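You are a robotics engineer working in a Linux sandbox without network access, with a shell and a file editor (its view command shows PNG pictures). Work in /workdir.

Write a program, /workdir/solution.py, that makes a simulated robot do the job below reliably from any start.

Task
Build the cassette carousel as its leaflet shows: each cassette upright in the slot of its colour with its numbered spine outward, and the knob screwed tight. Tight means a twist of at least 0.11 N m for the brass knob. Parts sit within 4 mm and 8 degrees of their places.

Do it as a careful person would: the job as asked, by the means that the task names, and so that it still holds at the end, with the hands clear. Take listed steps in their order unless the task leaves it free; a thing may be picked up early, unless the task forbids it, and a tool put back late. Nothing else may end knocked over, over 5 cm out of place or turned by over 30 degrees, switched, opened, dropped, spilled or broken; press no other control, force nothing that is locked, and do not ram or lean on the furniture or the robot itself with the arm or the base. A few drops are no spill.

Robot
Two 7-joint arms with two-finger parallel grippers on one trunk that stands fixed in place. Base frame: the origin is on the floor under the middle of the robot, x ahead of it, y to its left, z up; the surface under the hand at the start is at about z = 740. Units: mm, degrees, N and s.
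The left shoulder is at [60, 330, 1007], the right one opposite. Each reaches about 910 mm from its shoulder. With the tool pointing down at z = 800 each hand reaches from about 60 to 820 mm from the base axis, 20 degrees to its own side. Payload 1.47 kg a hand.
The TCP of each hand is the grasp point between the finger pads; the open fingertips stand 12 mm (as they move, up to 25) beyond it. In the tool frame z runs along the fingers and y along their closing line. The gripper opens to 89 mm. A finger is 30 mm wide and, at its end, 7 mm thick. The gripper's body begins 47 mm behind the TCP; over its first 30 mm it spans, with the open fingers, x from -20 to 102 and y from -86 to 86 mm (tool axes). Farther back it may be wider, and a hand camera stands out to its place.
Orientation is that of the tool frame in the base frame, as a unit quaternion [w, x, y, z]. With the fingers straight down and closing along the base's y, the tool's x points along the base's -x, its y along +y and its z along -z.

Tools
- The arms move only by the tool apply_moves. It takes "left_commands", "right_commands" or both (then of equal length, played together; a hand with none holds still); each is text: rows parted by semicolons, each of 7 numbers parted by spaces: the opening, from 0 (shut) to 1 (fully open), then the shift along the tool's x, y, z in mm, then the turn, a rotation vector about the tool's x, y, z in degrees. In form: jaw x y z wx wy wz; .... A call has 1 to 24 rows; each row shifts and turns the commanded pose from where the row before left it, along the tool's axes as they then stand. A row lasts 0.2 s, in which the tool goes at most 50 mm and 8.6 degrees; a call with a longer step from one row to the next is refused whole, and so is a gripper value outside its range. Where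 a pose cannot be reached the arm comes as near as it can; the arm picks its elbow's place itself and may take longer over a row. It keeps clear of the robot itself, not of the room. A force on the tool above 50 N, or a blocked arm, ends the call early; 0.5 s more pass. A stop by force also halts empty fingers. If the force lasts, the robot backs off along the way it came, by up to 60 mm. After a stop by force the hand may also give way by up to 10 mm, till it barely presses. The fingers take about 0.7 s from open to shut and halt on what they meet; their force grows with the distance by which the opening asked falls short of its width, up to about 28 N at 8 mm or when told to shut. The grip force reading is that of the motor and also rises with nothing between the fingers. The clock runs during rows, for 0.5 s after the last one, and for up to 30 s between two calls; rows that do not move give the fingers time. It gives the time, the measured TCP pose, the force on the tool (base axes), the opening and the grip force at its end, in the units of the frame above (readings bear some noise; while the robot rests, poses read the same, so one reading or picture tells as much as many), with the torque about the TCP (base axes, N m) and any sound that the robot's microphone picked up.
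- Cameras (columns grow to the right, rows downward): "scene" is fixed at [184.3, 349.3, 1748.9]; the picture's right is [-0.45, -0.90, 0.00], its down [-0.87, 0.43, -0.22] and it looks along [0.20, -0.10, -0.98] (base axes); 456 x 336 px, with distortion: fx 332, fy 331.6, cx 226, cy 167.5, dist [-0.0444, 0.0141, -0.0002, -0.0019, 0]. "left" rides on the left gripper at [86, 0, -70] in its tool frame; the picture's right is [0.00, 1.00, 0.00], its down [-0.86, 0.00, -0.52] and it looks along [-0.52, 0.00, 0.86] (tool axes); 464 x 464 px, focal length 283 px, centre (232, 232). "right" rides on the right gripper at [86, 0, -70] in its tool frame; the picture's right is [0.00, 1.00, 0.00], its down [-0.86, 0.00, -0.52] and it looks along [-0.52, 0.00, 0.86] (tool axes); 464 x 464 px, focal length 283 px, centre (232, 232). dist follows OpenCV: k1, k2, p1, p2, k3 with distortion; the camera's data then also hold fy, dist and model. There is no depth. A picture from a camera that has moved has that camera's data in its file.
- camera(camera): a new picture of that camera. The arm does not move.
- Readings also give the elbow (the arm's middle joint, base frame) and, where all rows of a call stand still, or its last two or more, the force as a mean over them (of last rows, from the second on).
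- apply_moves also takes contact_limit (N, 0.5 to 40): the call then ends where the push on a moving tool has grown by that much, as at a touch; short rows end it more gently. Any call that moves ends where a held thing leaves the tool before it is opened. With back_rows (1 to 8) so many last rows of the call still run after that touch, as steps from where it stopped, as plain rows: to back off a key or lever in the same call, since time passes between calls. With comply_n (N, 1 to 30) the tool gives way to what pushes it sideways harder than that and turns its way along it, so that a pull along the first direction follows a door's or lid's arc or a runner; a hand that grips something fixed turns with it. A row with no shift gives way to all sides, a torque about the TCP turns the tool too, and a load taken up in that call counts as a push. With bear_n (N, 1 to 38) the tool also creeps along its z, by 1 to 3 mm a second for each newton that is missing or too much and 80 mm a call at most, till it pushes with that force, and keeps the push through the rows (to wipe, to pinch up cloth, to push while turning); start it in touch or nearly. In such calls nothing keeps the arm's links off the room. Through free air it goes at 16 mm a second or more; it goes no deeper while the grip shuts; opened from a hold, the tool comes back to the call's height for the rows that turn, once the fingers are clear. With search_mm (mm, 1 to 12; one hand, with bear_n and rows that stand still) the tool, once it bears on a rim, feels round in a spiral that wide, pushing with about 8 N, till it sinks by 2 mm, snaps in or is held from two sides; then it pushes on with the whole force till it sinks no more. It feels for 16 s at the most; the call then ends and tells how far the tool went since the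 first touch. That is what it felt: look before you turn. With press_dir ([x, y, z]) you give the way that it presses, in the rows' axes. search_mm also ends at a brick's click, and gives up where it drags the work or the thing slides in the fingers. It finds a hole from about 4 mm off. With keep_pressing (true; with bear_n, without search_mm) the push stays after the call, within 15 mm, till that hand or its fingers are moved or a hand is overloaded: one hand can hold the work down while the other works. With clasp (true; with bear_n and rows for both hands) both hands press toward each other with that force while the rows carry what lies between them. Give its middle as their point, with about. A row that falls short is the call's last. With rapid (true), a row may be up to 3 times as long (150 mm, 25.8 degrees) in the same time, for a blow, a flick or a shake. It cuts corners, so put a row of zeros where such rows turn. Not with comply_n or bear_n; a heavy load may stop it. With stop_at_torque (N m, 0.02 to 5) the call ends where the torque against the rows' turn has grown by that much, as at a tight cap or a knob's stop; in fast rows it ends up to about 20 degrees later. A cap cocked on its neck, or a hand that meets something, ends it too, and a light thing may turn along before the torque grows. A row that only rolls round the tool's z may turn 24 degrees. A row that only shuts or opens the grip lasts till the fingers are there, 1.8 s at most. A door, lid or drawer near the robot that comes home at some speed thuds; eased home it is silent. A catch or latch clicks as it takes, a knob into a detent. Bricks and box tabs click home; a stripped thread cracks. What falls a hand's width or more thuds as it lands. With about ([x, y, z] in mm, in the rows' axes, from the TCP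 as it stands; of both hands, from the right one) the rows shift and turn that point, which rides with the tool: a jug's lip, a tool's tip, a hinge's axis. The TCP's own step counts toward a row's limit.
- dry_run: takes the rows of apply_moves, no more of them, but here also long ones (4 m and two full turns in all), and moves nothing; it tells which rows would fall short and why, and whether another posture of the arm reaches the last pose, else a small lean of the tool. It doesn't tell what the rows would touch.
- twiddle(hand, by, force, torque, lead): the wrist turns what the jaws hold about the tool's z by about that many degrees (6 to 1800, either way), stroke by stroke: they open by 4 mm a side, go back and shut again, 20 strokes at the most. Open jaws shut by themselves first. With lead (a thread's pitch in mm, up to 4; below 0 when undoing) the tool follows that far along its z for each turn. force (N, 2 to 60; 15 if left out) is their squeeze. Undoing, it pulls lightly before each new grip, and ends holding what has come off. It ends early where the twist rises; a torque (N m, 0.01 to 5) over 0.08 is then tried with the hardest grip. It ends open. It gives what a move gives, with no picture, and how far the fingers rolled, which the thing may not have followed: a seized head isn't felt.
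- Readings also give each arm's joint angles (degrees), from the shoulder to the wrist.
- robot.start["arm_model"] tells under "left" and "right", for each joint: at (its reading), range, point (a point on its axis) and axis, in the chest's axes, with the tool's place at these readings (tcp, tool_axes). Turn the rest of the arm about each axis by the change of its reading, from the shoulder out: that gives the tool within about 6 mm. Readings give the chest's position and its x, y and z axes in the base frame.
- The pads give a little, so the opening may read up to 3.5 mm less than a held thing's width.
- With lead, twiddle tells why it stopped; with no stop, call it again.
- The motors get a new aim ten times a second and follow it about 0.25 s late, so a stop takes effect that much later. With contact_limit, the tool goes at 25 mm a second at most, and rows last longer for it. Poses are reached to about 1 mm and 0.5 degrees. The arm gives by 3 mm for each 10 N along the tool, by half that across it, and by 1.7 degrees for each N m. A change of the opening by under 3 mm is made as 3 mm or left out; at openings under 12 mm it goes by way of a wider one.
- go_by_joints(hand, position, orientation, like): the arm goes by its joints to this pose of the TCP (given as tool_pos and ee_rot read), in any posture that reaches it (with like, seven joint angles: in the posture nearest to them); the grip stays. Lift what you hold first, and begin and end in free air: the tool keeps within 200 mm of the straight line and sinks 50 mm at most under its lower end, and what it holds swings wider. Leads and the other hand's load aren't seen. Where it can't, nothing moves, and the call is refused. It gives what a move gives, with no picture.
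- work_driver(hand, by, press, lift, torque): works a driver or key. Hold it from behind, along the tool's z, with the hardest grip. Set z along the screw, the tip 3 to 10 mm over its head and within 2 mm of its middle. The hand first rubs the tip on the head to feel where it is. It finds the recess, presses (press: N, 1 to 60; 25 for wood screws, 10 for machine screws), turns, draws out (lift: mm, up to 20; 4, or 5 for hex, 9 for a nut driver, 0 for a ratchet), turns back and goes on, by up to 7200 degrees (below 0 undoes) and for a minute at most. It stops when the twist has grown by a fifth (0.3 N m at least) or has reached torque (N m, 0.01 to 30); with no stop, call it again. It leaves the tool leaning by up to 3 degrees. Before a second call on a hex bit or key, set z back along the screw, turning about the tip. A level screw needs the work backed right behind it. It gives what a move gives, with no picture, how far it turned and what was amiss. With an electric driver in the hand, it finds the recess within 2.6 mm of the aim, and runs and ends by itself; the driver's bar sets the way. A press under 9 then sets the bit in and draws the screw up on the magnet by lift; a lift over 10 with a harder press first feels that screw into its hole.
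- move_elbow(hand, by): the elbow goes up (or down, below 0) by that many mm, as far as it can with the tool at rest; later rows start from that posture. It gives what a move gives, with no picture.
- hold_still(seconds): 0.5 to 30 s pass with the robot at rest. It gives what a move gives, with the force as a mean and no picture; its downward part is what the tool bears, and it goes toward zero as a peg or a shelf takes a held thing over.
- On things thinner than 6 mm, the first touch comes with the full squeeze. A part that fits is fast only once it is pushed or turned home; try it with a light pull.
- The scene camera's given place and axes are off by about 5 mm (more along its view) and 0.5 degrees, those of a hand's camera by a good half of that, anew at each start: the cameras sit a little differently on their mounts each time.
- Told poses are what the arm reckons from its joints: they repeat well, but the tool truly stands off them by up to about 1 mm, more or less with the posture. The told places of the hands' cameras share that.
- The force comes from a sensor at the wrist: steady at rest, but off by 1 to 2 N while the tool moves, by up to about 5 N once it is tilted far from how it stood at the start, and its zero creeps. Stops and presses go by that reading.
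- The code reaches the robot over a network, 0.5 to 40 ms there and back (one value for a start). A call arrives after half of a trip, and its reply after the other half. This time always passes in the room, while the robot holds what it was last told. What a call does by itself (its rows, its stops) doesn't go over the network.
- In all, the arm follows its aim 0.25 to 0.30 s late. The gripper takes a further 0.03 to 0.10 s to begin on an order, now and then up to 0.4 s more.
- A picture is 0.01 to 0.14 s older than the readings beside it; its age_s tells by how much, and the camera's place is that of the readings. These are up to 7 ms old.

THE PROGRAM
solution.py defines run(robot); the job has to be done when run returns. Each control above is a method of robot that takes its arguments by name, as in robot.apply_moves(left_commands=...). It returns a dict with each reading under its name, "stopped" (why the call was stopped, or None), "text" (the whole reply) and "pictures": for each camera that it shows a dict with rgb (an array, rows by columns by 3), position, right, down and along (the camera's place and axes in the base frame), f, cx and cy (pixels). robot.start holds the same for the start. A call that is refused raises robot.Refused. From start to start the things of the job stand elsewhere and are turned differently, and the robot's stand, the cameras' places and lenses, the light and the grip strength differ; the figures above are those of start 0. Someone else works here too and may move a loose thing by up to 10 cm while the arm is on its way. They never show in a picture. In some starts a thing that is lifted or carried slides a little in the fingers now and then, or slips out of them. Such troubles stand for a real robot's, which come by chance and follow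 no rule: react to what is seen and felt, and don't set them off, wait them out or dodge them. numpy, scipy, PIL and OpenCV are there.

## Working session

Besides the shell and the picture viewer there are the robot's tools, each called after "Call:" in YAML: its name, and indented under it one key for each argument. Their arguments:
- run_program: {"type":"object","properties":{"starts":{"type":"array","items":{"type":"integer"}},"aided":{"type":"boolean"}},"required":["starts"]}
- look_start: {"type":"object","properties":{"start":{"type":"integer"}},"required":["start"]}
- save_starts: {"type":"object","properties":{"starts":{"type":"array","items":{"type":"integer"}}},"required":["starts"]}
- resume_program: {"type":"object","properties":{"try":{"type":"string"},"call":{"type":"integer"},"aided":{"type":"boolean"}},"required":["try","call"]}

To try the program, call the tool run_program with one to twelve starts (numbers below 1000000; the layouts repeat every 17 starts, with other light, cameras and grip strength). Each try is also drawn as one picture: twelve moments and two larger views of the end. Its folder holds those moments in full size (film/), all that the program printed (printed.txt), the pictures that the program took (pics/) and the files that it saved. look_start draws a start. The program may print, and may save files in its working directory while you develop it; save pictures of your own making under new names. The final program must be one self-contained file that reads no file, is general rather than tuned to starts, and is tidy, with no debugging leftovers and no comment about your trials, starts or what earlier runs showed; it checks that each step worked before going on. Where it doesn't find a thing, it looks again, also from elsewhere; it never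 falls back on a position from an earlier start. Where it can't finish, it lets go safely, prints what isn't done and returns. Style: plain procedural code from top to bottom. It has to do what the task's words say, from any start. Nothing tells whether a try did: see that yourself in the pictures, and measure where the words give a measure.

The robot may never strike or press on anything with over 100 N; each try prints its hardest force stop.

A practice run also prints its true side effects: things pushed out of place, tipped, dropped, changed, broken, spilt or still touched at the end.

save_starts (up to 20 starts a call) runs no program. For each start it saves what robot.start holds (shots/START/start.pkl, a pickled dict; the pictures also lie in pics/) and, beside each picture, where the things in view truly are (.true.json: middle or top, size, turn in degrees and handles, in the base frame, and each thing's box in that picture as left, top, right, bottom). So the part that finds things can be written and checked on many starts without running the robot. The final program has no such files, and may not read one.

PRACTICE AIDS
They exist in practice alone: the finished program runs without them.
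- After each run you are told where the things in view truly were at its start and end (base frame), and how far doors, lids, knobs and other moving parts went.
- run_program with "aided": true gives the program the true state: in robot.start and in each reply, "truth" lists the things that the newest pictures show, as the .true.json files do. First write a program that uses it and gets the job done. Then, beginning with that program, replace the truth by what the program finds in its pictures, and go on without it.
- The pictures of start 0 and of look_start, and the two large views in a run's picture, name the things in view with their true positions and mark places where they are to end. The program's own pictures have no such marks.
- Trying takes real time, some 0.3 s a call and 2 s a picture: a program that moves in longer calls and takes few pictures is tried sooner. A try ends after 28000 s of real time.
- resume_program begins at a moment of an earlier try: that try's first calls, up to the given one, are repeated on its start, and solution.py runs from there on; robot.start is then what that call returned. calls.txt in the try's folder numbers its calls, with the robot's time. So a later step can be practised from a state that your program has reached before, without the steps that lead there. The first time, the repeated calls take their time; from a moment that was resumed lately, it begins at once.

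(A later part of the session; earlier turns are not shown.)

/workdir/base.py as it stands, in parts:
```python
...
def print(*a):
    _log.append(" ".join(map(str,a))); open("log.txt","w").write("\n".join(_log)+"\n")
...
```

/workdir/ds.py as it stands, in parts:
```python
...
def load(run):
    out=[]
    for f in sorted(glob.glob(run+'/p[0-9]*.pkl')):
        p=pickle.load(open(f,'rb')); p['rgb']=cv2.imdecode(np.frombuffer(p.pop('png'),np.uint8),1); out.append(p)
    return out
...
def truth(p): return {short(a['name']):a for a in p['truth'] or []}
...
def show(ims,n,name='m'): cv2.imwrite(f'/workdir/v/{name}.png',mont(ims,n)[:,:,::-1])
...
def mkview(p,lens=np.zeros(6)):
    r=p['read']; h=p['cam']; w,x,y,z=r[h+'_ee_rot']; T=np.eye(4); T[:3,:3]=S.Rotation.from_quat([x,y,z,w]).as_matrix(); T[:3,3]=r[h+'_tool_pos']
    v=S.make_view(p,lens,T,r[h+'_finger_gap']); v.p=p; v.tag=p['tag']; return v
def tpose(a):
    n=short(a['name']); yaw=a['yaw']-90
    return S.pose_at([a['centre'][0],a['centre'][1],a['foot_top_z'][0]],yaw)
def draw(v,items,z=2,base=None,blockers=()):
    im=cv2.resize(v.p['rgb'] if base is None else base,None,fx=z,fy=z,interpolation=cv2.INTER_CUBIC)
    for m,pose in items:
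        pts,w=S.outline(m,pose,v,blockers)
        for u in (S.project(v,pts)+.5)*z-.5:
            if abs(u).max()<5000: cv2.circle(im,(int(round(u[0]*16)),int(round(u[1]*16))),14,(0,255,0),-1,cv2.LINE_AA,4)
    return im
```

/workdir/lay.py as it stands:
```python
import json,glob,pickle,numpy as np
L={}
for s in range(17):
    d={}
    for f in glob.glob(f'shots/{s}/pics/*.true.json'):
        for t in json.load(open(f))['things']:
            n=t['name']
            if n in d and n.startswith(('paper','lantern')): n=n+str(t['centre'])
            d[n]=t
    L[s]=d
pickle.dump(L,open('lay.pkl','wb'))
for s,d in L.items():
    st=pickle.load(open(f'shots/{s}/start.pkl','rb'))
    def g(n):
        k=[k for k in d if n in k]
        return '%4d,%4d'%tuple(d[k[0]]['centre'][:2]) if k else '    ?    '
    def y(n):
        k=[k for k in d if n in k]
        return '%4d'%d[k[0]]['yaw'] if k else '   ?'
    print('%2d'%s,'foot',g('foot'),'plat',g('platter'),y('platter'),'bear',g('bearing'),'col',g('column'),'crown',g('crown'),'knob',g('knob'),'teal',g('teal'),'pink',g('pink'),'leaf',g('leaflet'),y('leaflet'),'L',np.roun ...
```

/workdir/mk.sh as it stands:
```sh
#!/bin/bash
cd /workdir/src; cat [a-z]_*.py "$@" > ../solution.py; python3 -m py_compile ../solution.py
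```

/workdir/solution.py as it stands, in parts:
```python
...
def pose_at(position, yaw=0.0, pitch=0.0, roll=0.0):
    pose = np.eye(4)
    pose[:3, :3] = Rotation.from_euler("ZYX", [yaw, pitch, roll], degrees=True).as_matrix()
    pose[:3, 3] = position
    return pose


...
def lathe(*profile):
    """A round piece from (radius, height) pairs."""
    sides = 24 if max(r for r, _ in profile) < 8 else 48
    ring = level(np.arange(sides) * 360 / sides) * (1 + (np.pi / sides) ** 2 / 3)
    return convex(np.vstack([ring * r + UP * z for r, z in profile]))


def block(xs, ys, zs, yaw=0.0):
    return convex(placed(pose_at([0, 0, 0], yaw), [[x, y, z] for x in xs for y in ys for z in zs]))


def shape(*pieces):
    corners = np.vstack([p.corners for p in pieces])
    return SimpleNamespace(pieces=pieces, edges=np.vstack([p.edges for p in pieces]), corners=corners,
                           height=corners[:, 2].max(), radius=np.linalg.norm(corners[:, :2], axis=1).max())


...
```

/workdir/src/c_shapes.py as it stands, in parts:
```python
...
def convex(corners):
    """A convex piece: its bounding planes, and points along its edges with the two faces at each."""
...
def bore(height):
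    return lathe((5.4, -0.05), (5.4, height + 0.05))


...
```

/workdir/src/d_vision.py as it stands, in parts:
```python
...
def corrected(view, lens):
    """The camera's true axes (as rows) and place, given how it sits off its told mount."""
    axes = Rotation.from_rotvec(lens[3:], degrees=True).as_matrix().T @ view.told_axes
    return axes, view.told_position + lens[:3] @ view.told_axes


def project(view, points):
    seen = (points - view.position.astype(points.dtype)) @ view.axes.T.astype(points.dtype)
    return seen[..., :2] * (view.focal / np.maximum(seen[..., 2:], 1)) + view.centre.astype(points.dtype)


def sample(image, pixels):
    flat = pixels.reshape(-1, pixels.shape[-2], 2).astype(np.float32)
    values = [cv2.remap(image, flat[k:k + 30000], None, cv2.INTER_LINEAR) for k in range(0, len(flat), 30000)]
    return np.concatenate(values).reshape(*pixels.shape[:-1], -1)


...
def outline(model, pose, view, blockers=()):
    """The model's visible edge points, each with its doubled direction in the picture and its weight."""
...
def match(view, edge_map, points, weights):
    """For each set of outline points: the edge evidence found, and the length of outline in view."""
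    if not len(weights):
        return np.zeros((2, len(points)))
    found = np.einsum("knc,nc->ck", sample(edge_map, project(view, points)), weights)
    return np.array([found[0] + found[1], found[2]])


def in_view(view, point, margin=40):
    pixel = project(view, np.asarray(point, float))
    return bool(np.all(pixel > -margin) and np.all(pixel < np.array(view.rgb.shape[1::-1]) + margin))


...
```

View /workdir/v/m.png

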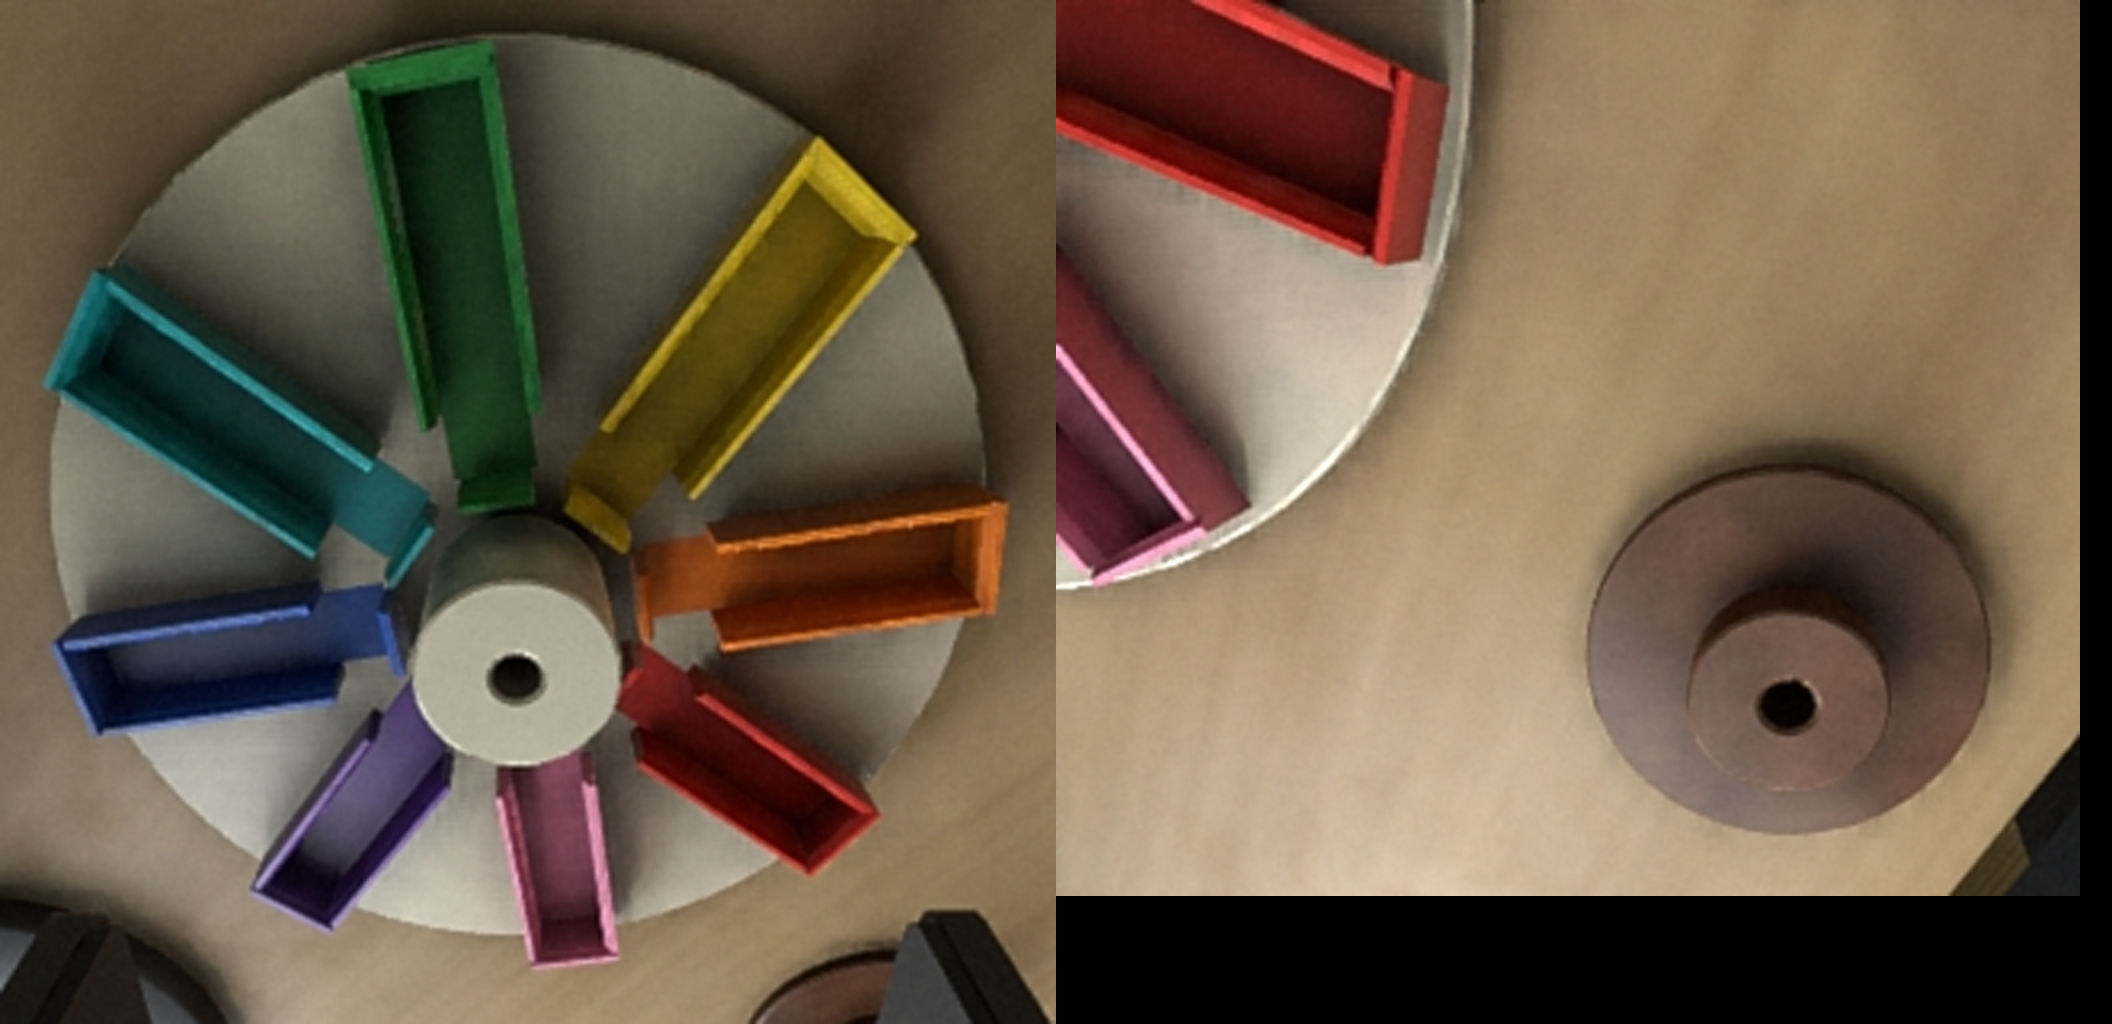

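```bash
cd /workdir; cat >> src/d_vision.py <<'E'


def edge_misses(view, points, weights, reach):
    """For outline points: how far across the outline the picture's edge lies, in pixels, how plain
    that edge is, and how the miss changes as the point moves along the camera's axes."""
    half = np.arctan2(weights[:, 1], weights[:, 0]) / 2
    normals = np.column_stack([np.cos(half), np.sin(half)])
    steps = np.arange(-reach, reach + 0.1, 0.5)
    found = sample(view.sharp, project(view, points)[:, None] + steps[:, None] * normals[:, None])
    strength = np.einsum("nsc,nc->ns", found, weights * [1, 1, 0]) / np.maximum(weights[:, 2:], 1e-6)
    peaks = (strength[:, 1:-1] > strength[:, :-2]) & (strength[:, 1:-1] >= strength[:, 2:])
    best = np.argmax(peaks * strength[:, 1:-1] * np.exp(-0.7 * (steps[1:-1] / reach) ** 2), 1)
    rows = np.arange(len(points))
    before, top, after = (strength[rows, best + k] for k in range(3))
    miss = steps[best + 1] + 0.25 * (after - before) / np.maximum(2 * top - before - after, 1e-6)
    plain = peaks[rows, best] * np.clip(top - 0.4, 0, 1) * weights[:, 2] * (found[..., 2].min(1) > 0.9)
    seen = (points - view.position) @ view.axes.T
    slope = np.column_stack([normals, -np.sum(normals * seen[:, :2], 1) / seen[:, 2]]) * view.focal / seen[:, 2:]
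    return np.clip(miss, -reach, reach), plain * (seen[:, 2] > 30), slope, seen


def calibrate(views, things, lens, reaches=(6, 5, 4, 3, 2.5, 2, 2)):
    """How the camera sits on its mount, from things at rest on the table seen from several sides.

    The things, as [model, pose] pairs, and the views are corrected along the way.
    """
    prior = np.concatenate([[3, 3, 3, 0.3, 0.3, 0.3], np.tile([20, 20, 0.5, 10], len(things)),
                            np.tile([0.4, 0.4, 0.4, 0.04, 0.04, 0.04], len(views))])
    state = np.zeros(len(prior))
    state[:6] = lens
    first = [pose for _, pose in things]
    of_view = 6 + 4 * len(things) + 6 * np.arange(len(views))[:, None] + np.arange(6)
    for reach in reaches:
        normal, pull = np.diag(1.0 / prior ** 2), -state / prior ** 2
        for view, own in zip(views, of_view):
            view.axes, view.position = corrected(view, state[:6] + state[own])
            for k, (model, pose) in enumerate(things):
                if not in_view(view, pose[:3, 3]):
                    continue
                points, weights = outline(model, pose, view)
                miss, plain, slope, seen = edge_misses(view, points, weights, reach)
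                camera = -np.hstack([slope, np.radians(np.cross(seen, slope))])
                shift = slope @ view.axes
                jacobian = np.column_stack([camera, camera, shift, np.radians(np.cross(points - pose[:3, 3], shift)[:, 2])])
                trust = 0.2 * plain / (1 + (3 * miss / reach) ** 2) ** 2
                columns = np.concatenate([np.arange(6), own, 6 + 4 * k + np.arange(4)])
                normal[np.ix_(columns, columns)] += jacobian.T @ (jacobian * trust[:, None])
                pull[columns] += jacobian.T @ (trust * miss)
        state += np.linalg.solve(normal, pull)
        for thing, pose, change in zip(things, first, state[6:].reshape(-1, 2).reshape(-1)[:4 * len(things)].reshape(-1, 4)):
            thing[1] = pose_at(pose[:3, 3] + change[:3], change[3]) @ pose_at(-pose[:3, 3]) @ pose
    return state[:6]
E
./mk.sh
cat > fit.py <<'E'
from ds import *
import sys,time
from solution import lathe,block,shape,bore
np.set_printoptions(precision=2,suppress=True,linewidth=200)
D=dict(f_r=66,f_h=9,f_r2=63,f_h2=12.5,s_r=5,s_h=170,t_r=4,t_h=181,
 b_r=20,b_h=11,bo=5.4, p_r=108,p_h=4,h_r=20.5,h_h=46,w_0=48,w_1=101.5,w_i=9.5,w_o=12,w_h=20,e_1=104,e_w=12.5,e_h=21,i_0=28,i_1=30.5,i_w=8.5,i_h=16,fl=8.5,
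 c_r=13.5,c_h=72,k_r=40,k_h=5.5,kb_r=19.5,kb_h=20,n_r=10.5,n_h=14,n_r1=16,n_h1=17,n_h2=25,n_r3=13,n_h3=29,n_r4=5,n_h4=31,ca=34.5,cb=8.5,ch=109)
try: D.update(pickle.load(open('dims.pkl','rb')))
except Exception: pass
def build(n,D):
    d=S.SimpleNamespace(**D); bo=lambda h: lathe((d.bo,-.05),(d.bo,h+.05))
    if n=='foot': return shape(lathe((d.f_r,0),(d.f_r,d.f_h),(d.f_r2,d.f_h2),(12,20.5)),lathe((d.s_r,15),(d.s_r,d.s_h)),lathe((d.t_r,165),(d.t_r,d.t_h),(d.t_r-1,d.t_h+1)))
    if n=='bearing': return shape(lathe((d.b_r,0),(d.b_r,d.b_h)),bo(d.b_h))
    if n=='platter': return shape(lathe((d.p_r,0),(d.p_r,d.p_h)),lathe((d.h_r,1),(d.h_r,d.h_h)),bo(d.h_h),*[b for k in range(8) for b in (
        block((d.w_0,d.w_1),(d.w_i,d.w_o),(3,d.w_h),45*k),block((d.w_0,d.w_1),(-d.w_i,-d.w_o),(3,d.w_h),45*k),block((d.w_1,d.e_1),(-d.e_w,d.e_w),(3,d.e_h),45*k),block((d.i_0,d.i_1),(-d.i_w,d.i_w),(3,d.i_h),45*k))])
    if n=='column': return shape(lathe((d.c_r,0),(d.c_r,d.c_h)),bo(d.c_h))
    if n=='crown': return shape(lathe((d.k_r,0),(d.k_r,d.k_h)),lathe((d.kb_r,1),(d.kb_r,d.kb_h)),bo(d.kb_h))
    if n=='knob': return shape(lathe((d.n_r,0),(d.n_r,16)),lathe((d.n_r1-2,d.n_h),(d.n_r1,d.n_h1),(d.n_r1,d.n_h2),(d.n_r3,d.n_h3),(d.n_r4,d.n_h4)))
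    return shape(block((-d.ca,d.ca),(-d.cb,d.cb),(d.ch-.1,d.ch)))
NAMES=['foot','bearing','platter','column','crown','knob']+S.SLOTS
def data(run,sel=None):
    P=load(run); P=[p for i,p in enumerate(P) if sel is None or sel(i)]
    T={}
    for p in P:
        for n,a in truth(p).items():
            if n in NAMES: T.setdefault(n,a)
    return [mkview(p) for p in P],T
if __name__=='__main__':
    for run,sel in (('runs/022_start7',None),('runs/022_start8',None),('runs/021_start0',lambda i:i<=8)):
        V,T=data(run,sel); names=list(T)
        th=[[build(n,D),tpose(T[n])] for n in names]; t0=time.time()
        lens=S.calibrate(V,th,np.zeros(6)); print(run,lens,time.time()-t0)
        print('  ',' '.join(f"{n}{np.round((t[1]-tpose(T[n]))[:3,3],1)}" for n,t in zip(names,th)))
        if run=='runs/022_start7':
            ims=[draw(V[i],th,3) for i in (13,12,9,11)]
            show([ims[0][0:1000,200:1250],ims[1][300:1300,200:1250],ims[2][100:1100,200:1250],ims[3][0:1000,0:1050]],2)
E
python3 fit.py
```

```text
runs/022_start7 [-0.58 -0.34  4.93  0.41 -0.02  0.19] 1.369464635848999
   foot[-0.1  0.8  0.7] bearing[ 0.  -0.4  0.3] platter[0.2 0.6 0.6] red[-0.5 -0.6 -1.1] orange[-1.   1.9 -0.4] yellow[-0.4  1.6 -0. ] green[-1.1 -0.7 -0.2] teal[-0.5  1.3  0.1] blue[-0.5  1.6 -0.1] purple[-0.6  0.9  0.3] pink[-0.6  0.   0.2] column[-0.2  1.  -0.1] crown[ 0.5  1.7 -0.4] knob[-0.1  0.8  0.2]
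runs/022_start8 [0.49 0.09 3.98 0.07 0.01 0.21] 1.1236302852630615
   foot[0.8 0.6 0.7] bearing[-0.   0.1  0.2] platter[0.8 0.  0.1] red[-0.  -0.   0.1] orange[-0.1  1.   0. ] yellow[ 0.1  1.6 -0.5] green[-0.3  0.4 -0.3] teal[-0.   1.1  0. ] blue[-0.   0.3 -0.6] purple[-0.1  0.3  0.3] pink[ 0.1 -1.1 -0.2] column[ 0.3  0.1 -0.1] crown[0.6 0.9 0.3] knob[0.6 1.1 0. ]
runs/021_start0 [ 0.31 -2.08  1.36  0.02 -0.24 -0.53] 1.0005505084991455
   foot[-0.2  0.1  0.4] bearing[-0.3  0.6  0. ] platter[0.1 0.3 0.1] red[-1.1  0.7  0. ] orange[-0.4  1.  -0.1] yellow[-0.1  0.8 -0.1] green[ 0.1  1.1 -0.1] teal[-0.3  1.  -0.3] blue[0.1 0.7 0.2] purple[-0.4  0.9 -0. ] pink[-0.6  0.6 -0.1] column[-0.8  0.7  0.1] crown[1.1 0.1 0. ] knob[-0.2  0.7 -0. ]
```

View /workdir/v/m.png

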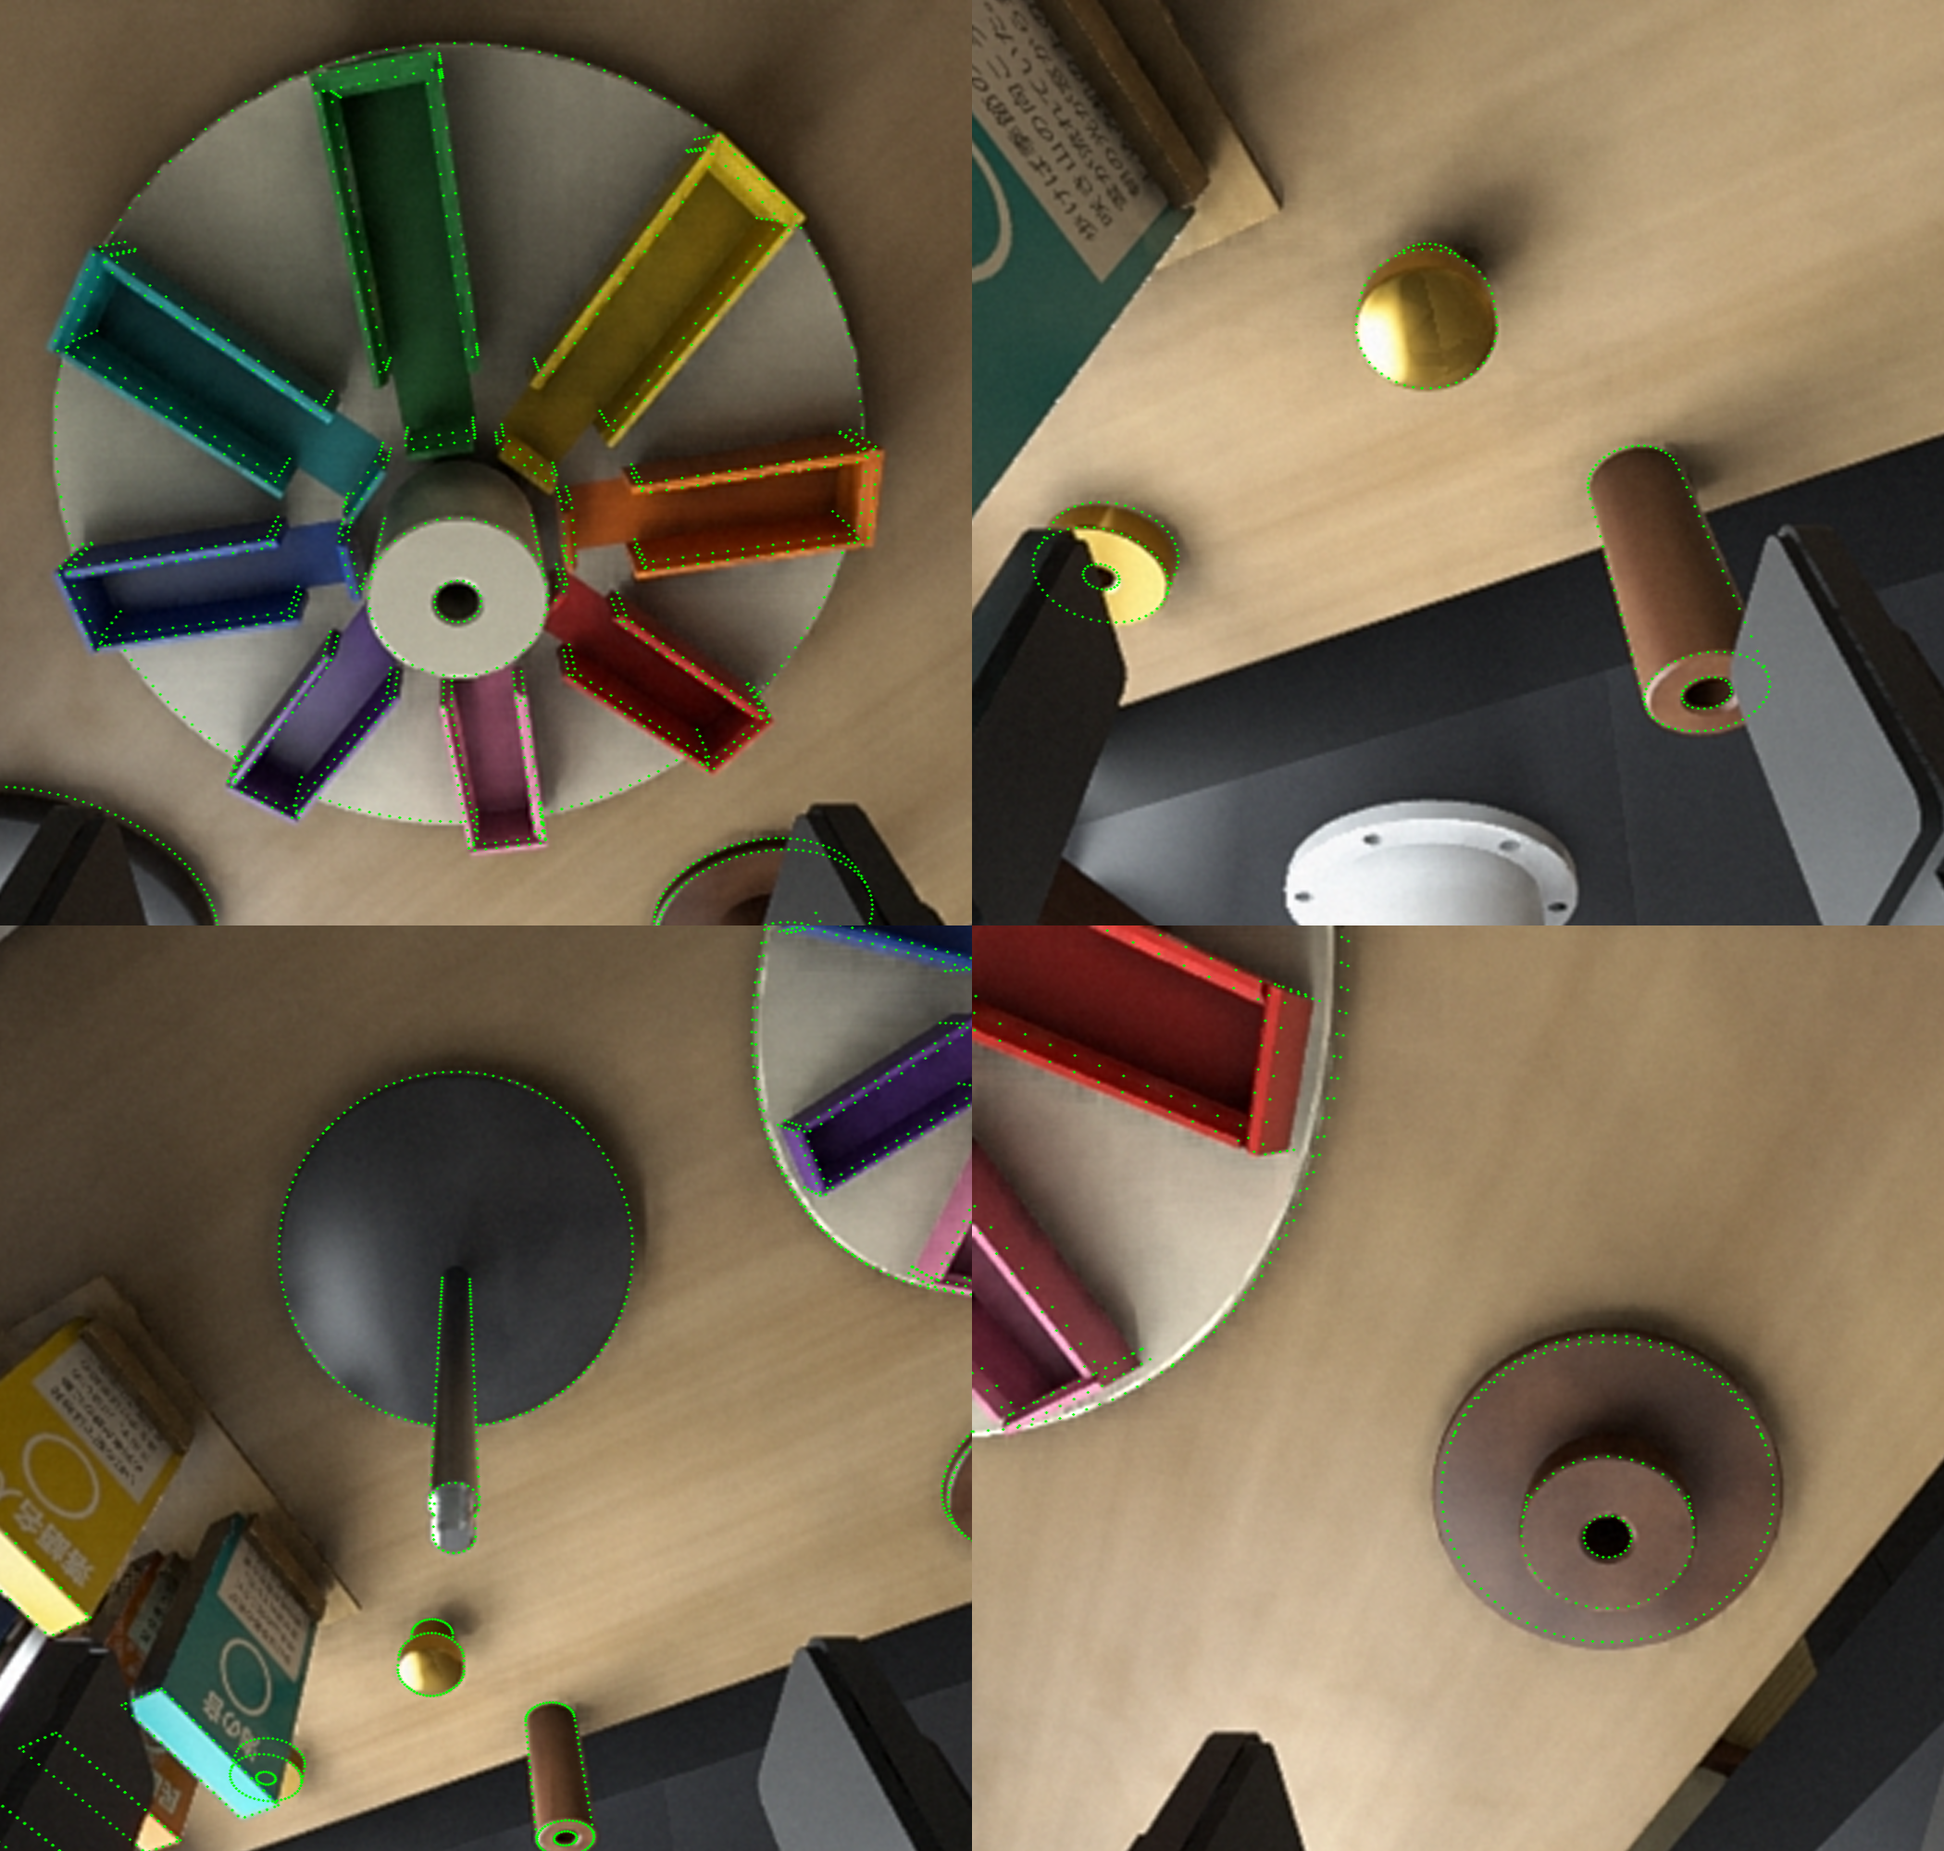

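```bash
cd /workdir; cat > fit2.py <<'E'
from fit import *
sets=[data(*a) for a in (('runs/022_start7',None),('runs/022_start8',None),('runs/021_start0',lambda i:i<=8))]
D.update(k_r=42,b_r=21,c_r=14,w_0=46,w_h=21,e_h=22,i_0=27,i_1=29.5)
groups=dict(foot='f_r f_h f_r2 f_h2 s_r t_r t_h',bearing='b_r b_h',platter='p_r p_h h_r h_h w_0 w_o w_h w_i w_1 e_1 e_w e_h i_0 i_1 i_w i_h bo',column='c_r c_h',crown='k_r k_h kb_r kb_h',knob='n_r n_h n_r1 n_h1 n_h2 n_r3 n_h3 n_r4 n_h4',cas='ca cb')
ths=[[[None,tpose(T[n])] for n in T] for V,T in sets]; lens=[np.zeros(6)]*3
for it in range(3):
    for k,(V,T) in enumerate(sets):
        for t,n in zip(ths[k],T): t[0]=build(n,D); t[1][2,3]=tpose(T[n])[2,3]
        lens[k]=S.calibrate(V,ths[k],lens[k]); print(lens[k])
    for g,keys in groups.items():
        pairs=[(v,t[1]) for (V,T),th in zip(sets,ths) for n,t in zip(T,th) if n==g or (g=='cas' and n in S.SLOTS) for v in V if S.in_view(v,t[1][:3,3],0) and np.linalg.norm(v.position-t[1][:3,3])<(330 if g!='cas' else 420)]
        def score(D):
            m=build(g,D); s=0
            for v,p in pairs:
                pts,w=S.outline(m,p,v); r=S.match(v,v.sharp,pts[None],w)[:,0]; s+=r[0]-.4*r[1]
            return s
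        best=score(D)
        for key in keys.split():
            for step in ((1,.5,.25) if it==0 else (.5,.2)):
                for sg in (1,-1):
                    for _ in range(3):
                        E=dict(D); E[key]+=sg*step; s=score(E)
                        if s>best: best=s; D.update(E)
                        else: break
        print(g,len(pairs),int(best),{k:round(D[k],1) for k in keys.split()},flush=True)
pickle.dump(D,open('dims.pkl','wb'))
E
timeout 570 python3 fit2.py | tail -10
```

```text
[-0.37 -1.31  5.57  0.31 -0.06  0.25]
[ 0.12 -0.09  4.07  0.01  0.08  0.23]
[ 0.13 -1.88  1.01  0.04 -0.22 -0.54]
foot 4 2009 {'f_r': 65.8, 'f_h': 9.8, 'f_r2': 63.5, 'f_h2': 12.2, 's_r': 4.8, 't_r': 4.3, 't_h': 180.1}
bearing 5 671 {'b_r': 20.4, 'b_h': 11.5}
platter 2 5186 {'p_r': 107.8, 'p_h': 6.0, 'h_r': 20.8, 'h_h': 47.5, 'w_0': 44.8, 'w_o': 11.8, 'w_h': 20.1, 'w_i': 9.0, 'w_1': 101.0, 'e_1': 104.9, 'e_w': 12.5, 'e_h': 20.6, 'i_0': 26.6, 'i_1': 27.2, 'i_w': 8.1, 'i_h': 21.1, 'bo': 5.6}
column 5 1068 {'c_r': 13.6, 'c_h': 72.0}
crown 3 1469 {'k_r': 41.8, 'k_h': 5.8, 'kb_r': 19.8, 'kb_h': 19.6}
knob 4 620 {'n_r': 11.2, 'n_h': 13.0, 'n_r1': 15.7, 'n_h1': 16.0, 'n_h2': 25.9, 'n_r3': 13.6, 'n_h3': 29.1, 'n_r4': 6.3, 'n_h4': 31.2}
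cas 93 17796 {'ca': 34.5, 'cb': 8.2}
```

```bash
cd /workdir; python3 - <<'E'
import re
s=open('src/c_shapes.py').read()
i=s.index('SLOTS =')
s=s[:i]+'''def trough(yaw):
    """One of the platter's slots: two side walls, the outer wall and the inner tab."""
    return [block((45, 102), (9.3, 11.8), (3, 20.3), yaw), block((45, 102), (-9.3, -11.8), (3, 20.3), yaw),
            block((102, 104.9), (-12.5, 12.5), (3, 20.8), yaw), block((26.8, 29.3), (-8.2, 8.2), (3, 20.8), yaw)]


SLOTS = ["red", "orange", "yellow", "green", "teal", "blue", "purple", "pink"]    # anticlockwise
HUES = np.array([357, 27, 49, 130, 182, 222, 270, 330])
CASSETTE = shape(block((-34.5, 34.5), (-8.3, 8.3), (0, 109)))                      # the spine faces +x
CASSETTE_TOP = shape(block((-34.5, 34.5), (-8.3, 8.3), (108.9, 109)))
DISC = [lathe((107.8, 0), (107.8, 5.3)), lathe((20.8, 1), (20.8, 46.3)), bore(46.3)]
SHAPES = {
    "foot": shape(lathe((66, 0), (66, 9.6), (63.5, 12.3), (12, 20.5)),
                  lathe((4.9, 15), (4.9, 170)), lathe((4.2, 165), (4.2, 180.5), (3.2, 181.5))),
    "bearing": shape(lathe((20.5, 0), (20.5, 11.3)), bore(11.3)),
    "platter": shape(*DISC, *[piece for k in range(8) for piece in trough(45 * k)]),
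    "column": shape(lathe((13.7, 0), (13.7, 72)), bore(72)),
    "crown": shape(lathe((41.8, 0), (41.8, 5.7)), lathe((19.8, 1), (19.8, 19.8)), bore(19.8)),
    "knob": shape(lathe((11.2, 0), (11.2, 16)), lathe((13.7, 13), (15.8, 16), (15.8, 25.8), (13.6, 29), (6.3, 31))),
    **{colour: CASSETTE for colour in SLOTS}}
'''
s=s.replace("lathe((5.4, -0.05), (5.4, height + 0.05))","lathe((5.5, -0.05), (5.5, height + 0.05))")
open('src/c_shapes.py','w').write(s)
E
./mk.sh; cat > t1.py <<'E'
from fit import *
V,T=data('runs/022_start7')
a=truth(V[2].p)['leaflet']; pose=S.pose_at([*a['centre'][:2],740],a['yaw']+90)
m=shape(S.convex(np.array([[x,y,z] for y in (-210,210) for x,z in ((-96.5,0),(96.5,0),(60,265))])))
show([draw(V[i],[(m,pose)],1.4) for i in (1,2,3,4,6,8)],3)
st=pickle.load(open('shots/7/start.pkl','rb')); print(st['arm_model']['left']['range'])
E
python3 t1.py; python3 lay.py | cut -c1-175
```

```text
[[-175.0, 175.0], [-116.0, 118.0], [-175.0, 175.0], [-3.0, 181.0], [-175.0, 175.0], [-95.0, 178.0], [-175.0, 175.0]]
 0 foot  453, 192 plat  448, -33  -97 bear  307, 283 col  275, 416 crown  261, 157 knob  344, 167 teal  398, 356 pink  502, 494 leaf  704, 145  -94 L [ 412  477 1093] R [ 461 
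 1 foot  682, 126 plat  712,-112  -81 bear  524, 370 col  841, 184 crown  523,  97 knob  487, 303 teal  648, 306 pink  752, 444 leaf     ?        ? L [ 421  483 1046] R [ 514 
 2 foot  586, 102 plat  703,-145  -86 bear  431,  84 col  493, 384 crown  479, -74 knob  802, 411 teal  598, 256 pink  702, 394 leaf     ?        ? L [ 452  454 1010] R [ 390 
 3 foot  648,  90 plat  510,-147   98 bear  685, 205 col  464, 193 crown  485,  60 knob  452, 418 teal  548, 256 pink  652, 394 leaf     ?        ? L [ 425  423 1068] R [ 463 
 4 foot  587, 112 plat  645,-122 -103 bear  783,  81 col  464, 319 crown  733, 173 knob  564, 459 teal  598, 256 pink  702, 394 leaf     ?        ? L [ 472  438 1009] R [ 460 
 5 foot  610,  86 plat  687,-141 -107 bear  757, 138 col  727, 212 crown  487,-137 knob  460, 292 teal  598, 256 pink  702, 394 leaf     ?        ? L [450 374 996] R [ 458  -6
 6 foot  702, 216 plat  689, -62  -83 bear  587, 230 col  506, 458 crown  481, 117 knob  505, 380 teal  598, 356 pink  702, 494 leaf     ?        ? L [ 385  476 1094] R [ 390 
 7 foot  485, 109 plat  476,-118  -84 bear  280, 338 col  237, 180 crown  282, -79 knob  322, 208 teal  398, 256 pink  502, 394 leaf  740, 123  -88 L [ 359  396 1094] R [ 493 
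 8 foot  749, 114 plat  743,-144   -7 bear  537, 365 col  542,  95 crown  506, -69 knob  862, 278 teal  648, 256 pink  752, 394 leaf     ?        ? L [ 430  371 1062] R [ 458 
 9 foot  645,  75 plat  625,-158  -80 bear  424, 325 col  444,  92 crown  434, -94 knob  512,  35 teal  548, 256 pink  652, 394 leaf     ?        ? L [ 448  458 1005] R [ 390 
10 foot  497, 182 plat  498, -53 -177 bear  316, 184 col  344, -45 crown  306,  86 knob  278, 516 teal  398, 356 pink  502, 494 leaf     ?        ? L [ 424  481 1040] R [ 460 
11 foot  719, 219 plat  599, -47 -157 bear  579, 223 col  512, 383 crown  478, 182 knob  478, 552 teal  598, 356 pink  702, 494 leaf     ?        ? L [ 307  385 1016] R [ 461 
12 foot  723, 192 plat  705, -64  -93 bear  590, 265 col  512, 349 crown  532,  17 knob  550, 172 teal  648, 356 pink  752, 494 leaf     ?        ? L [ 383  458 1068] R [462  
13 foot  652,  71 plat  687,-158  -14 bear  502, 446 col  491, 332 crown  483, -57 knob  643, 206 teal  598, 256 pink  702, 394 leaf     ?        ? L [ 489  407 1038] R [ 463 
14 foot  567,  87 plat  595,-130   93 bear  420, 147 col  400, 222 crown  406,-120 knob  406, 356 teal  498, 256 pink  602, 394 leaf     ?        ? L [ 351  369 1094] R [ 511 
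15 foot  686,  87 plat  683,-162  -96 bear  528, 173 col  483,  89 crown  490, -23 knob  501, 458 teal  598, 256 pink  702, 394 leaf     ?        ? L [ 426  321 1021] R [ 497 
16 foot  649, 138 plat  636, -70  -88 bear  517, 119 col  805,  70 crown  465, -16 knob  487, 301 teal  598, 256 pink  702, 394 leaf     ?        ? L [ 410  343 1055] R [ 500 
```

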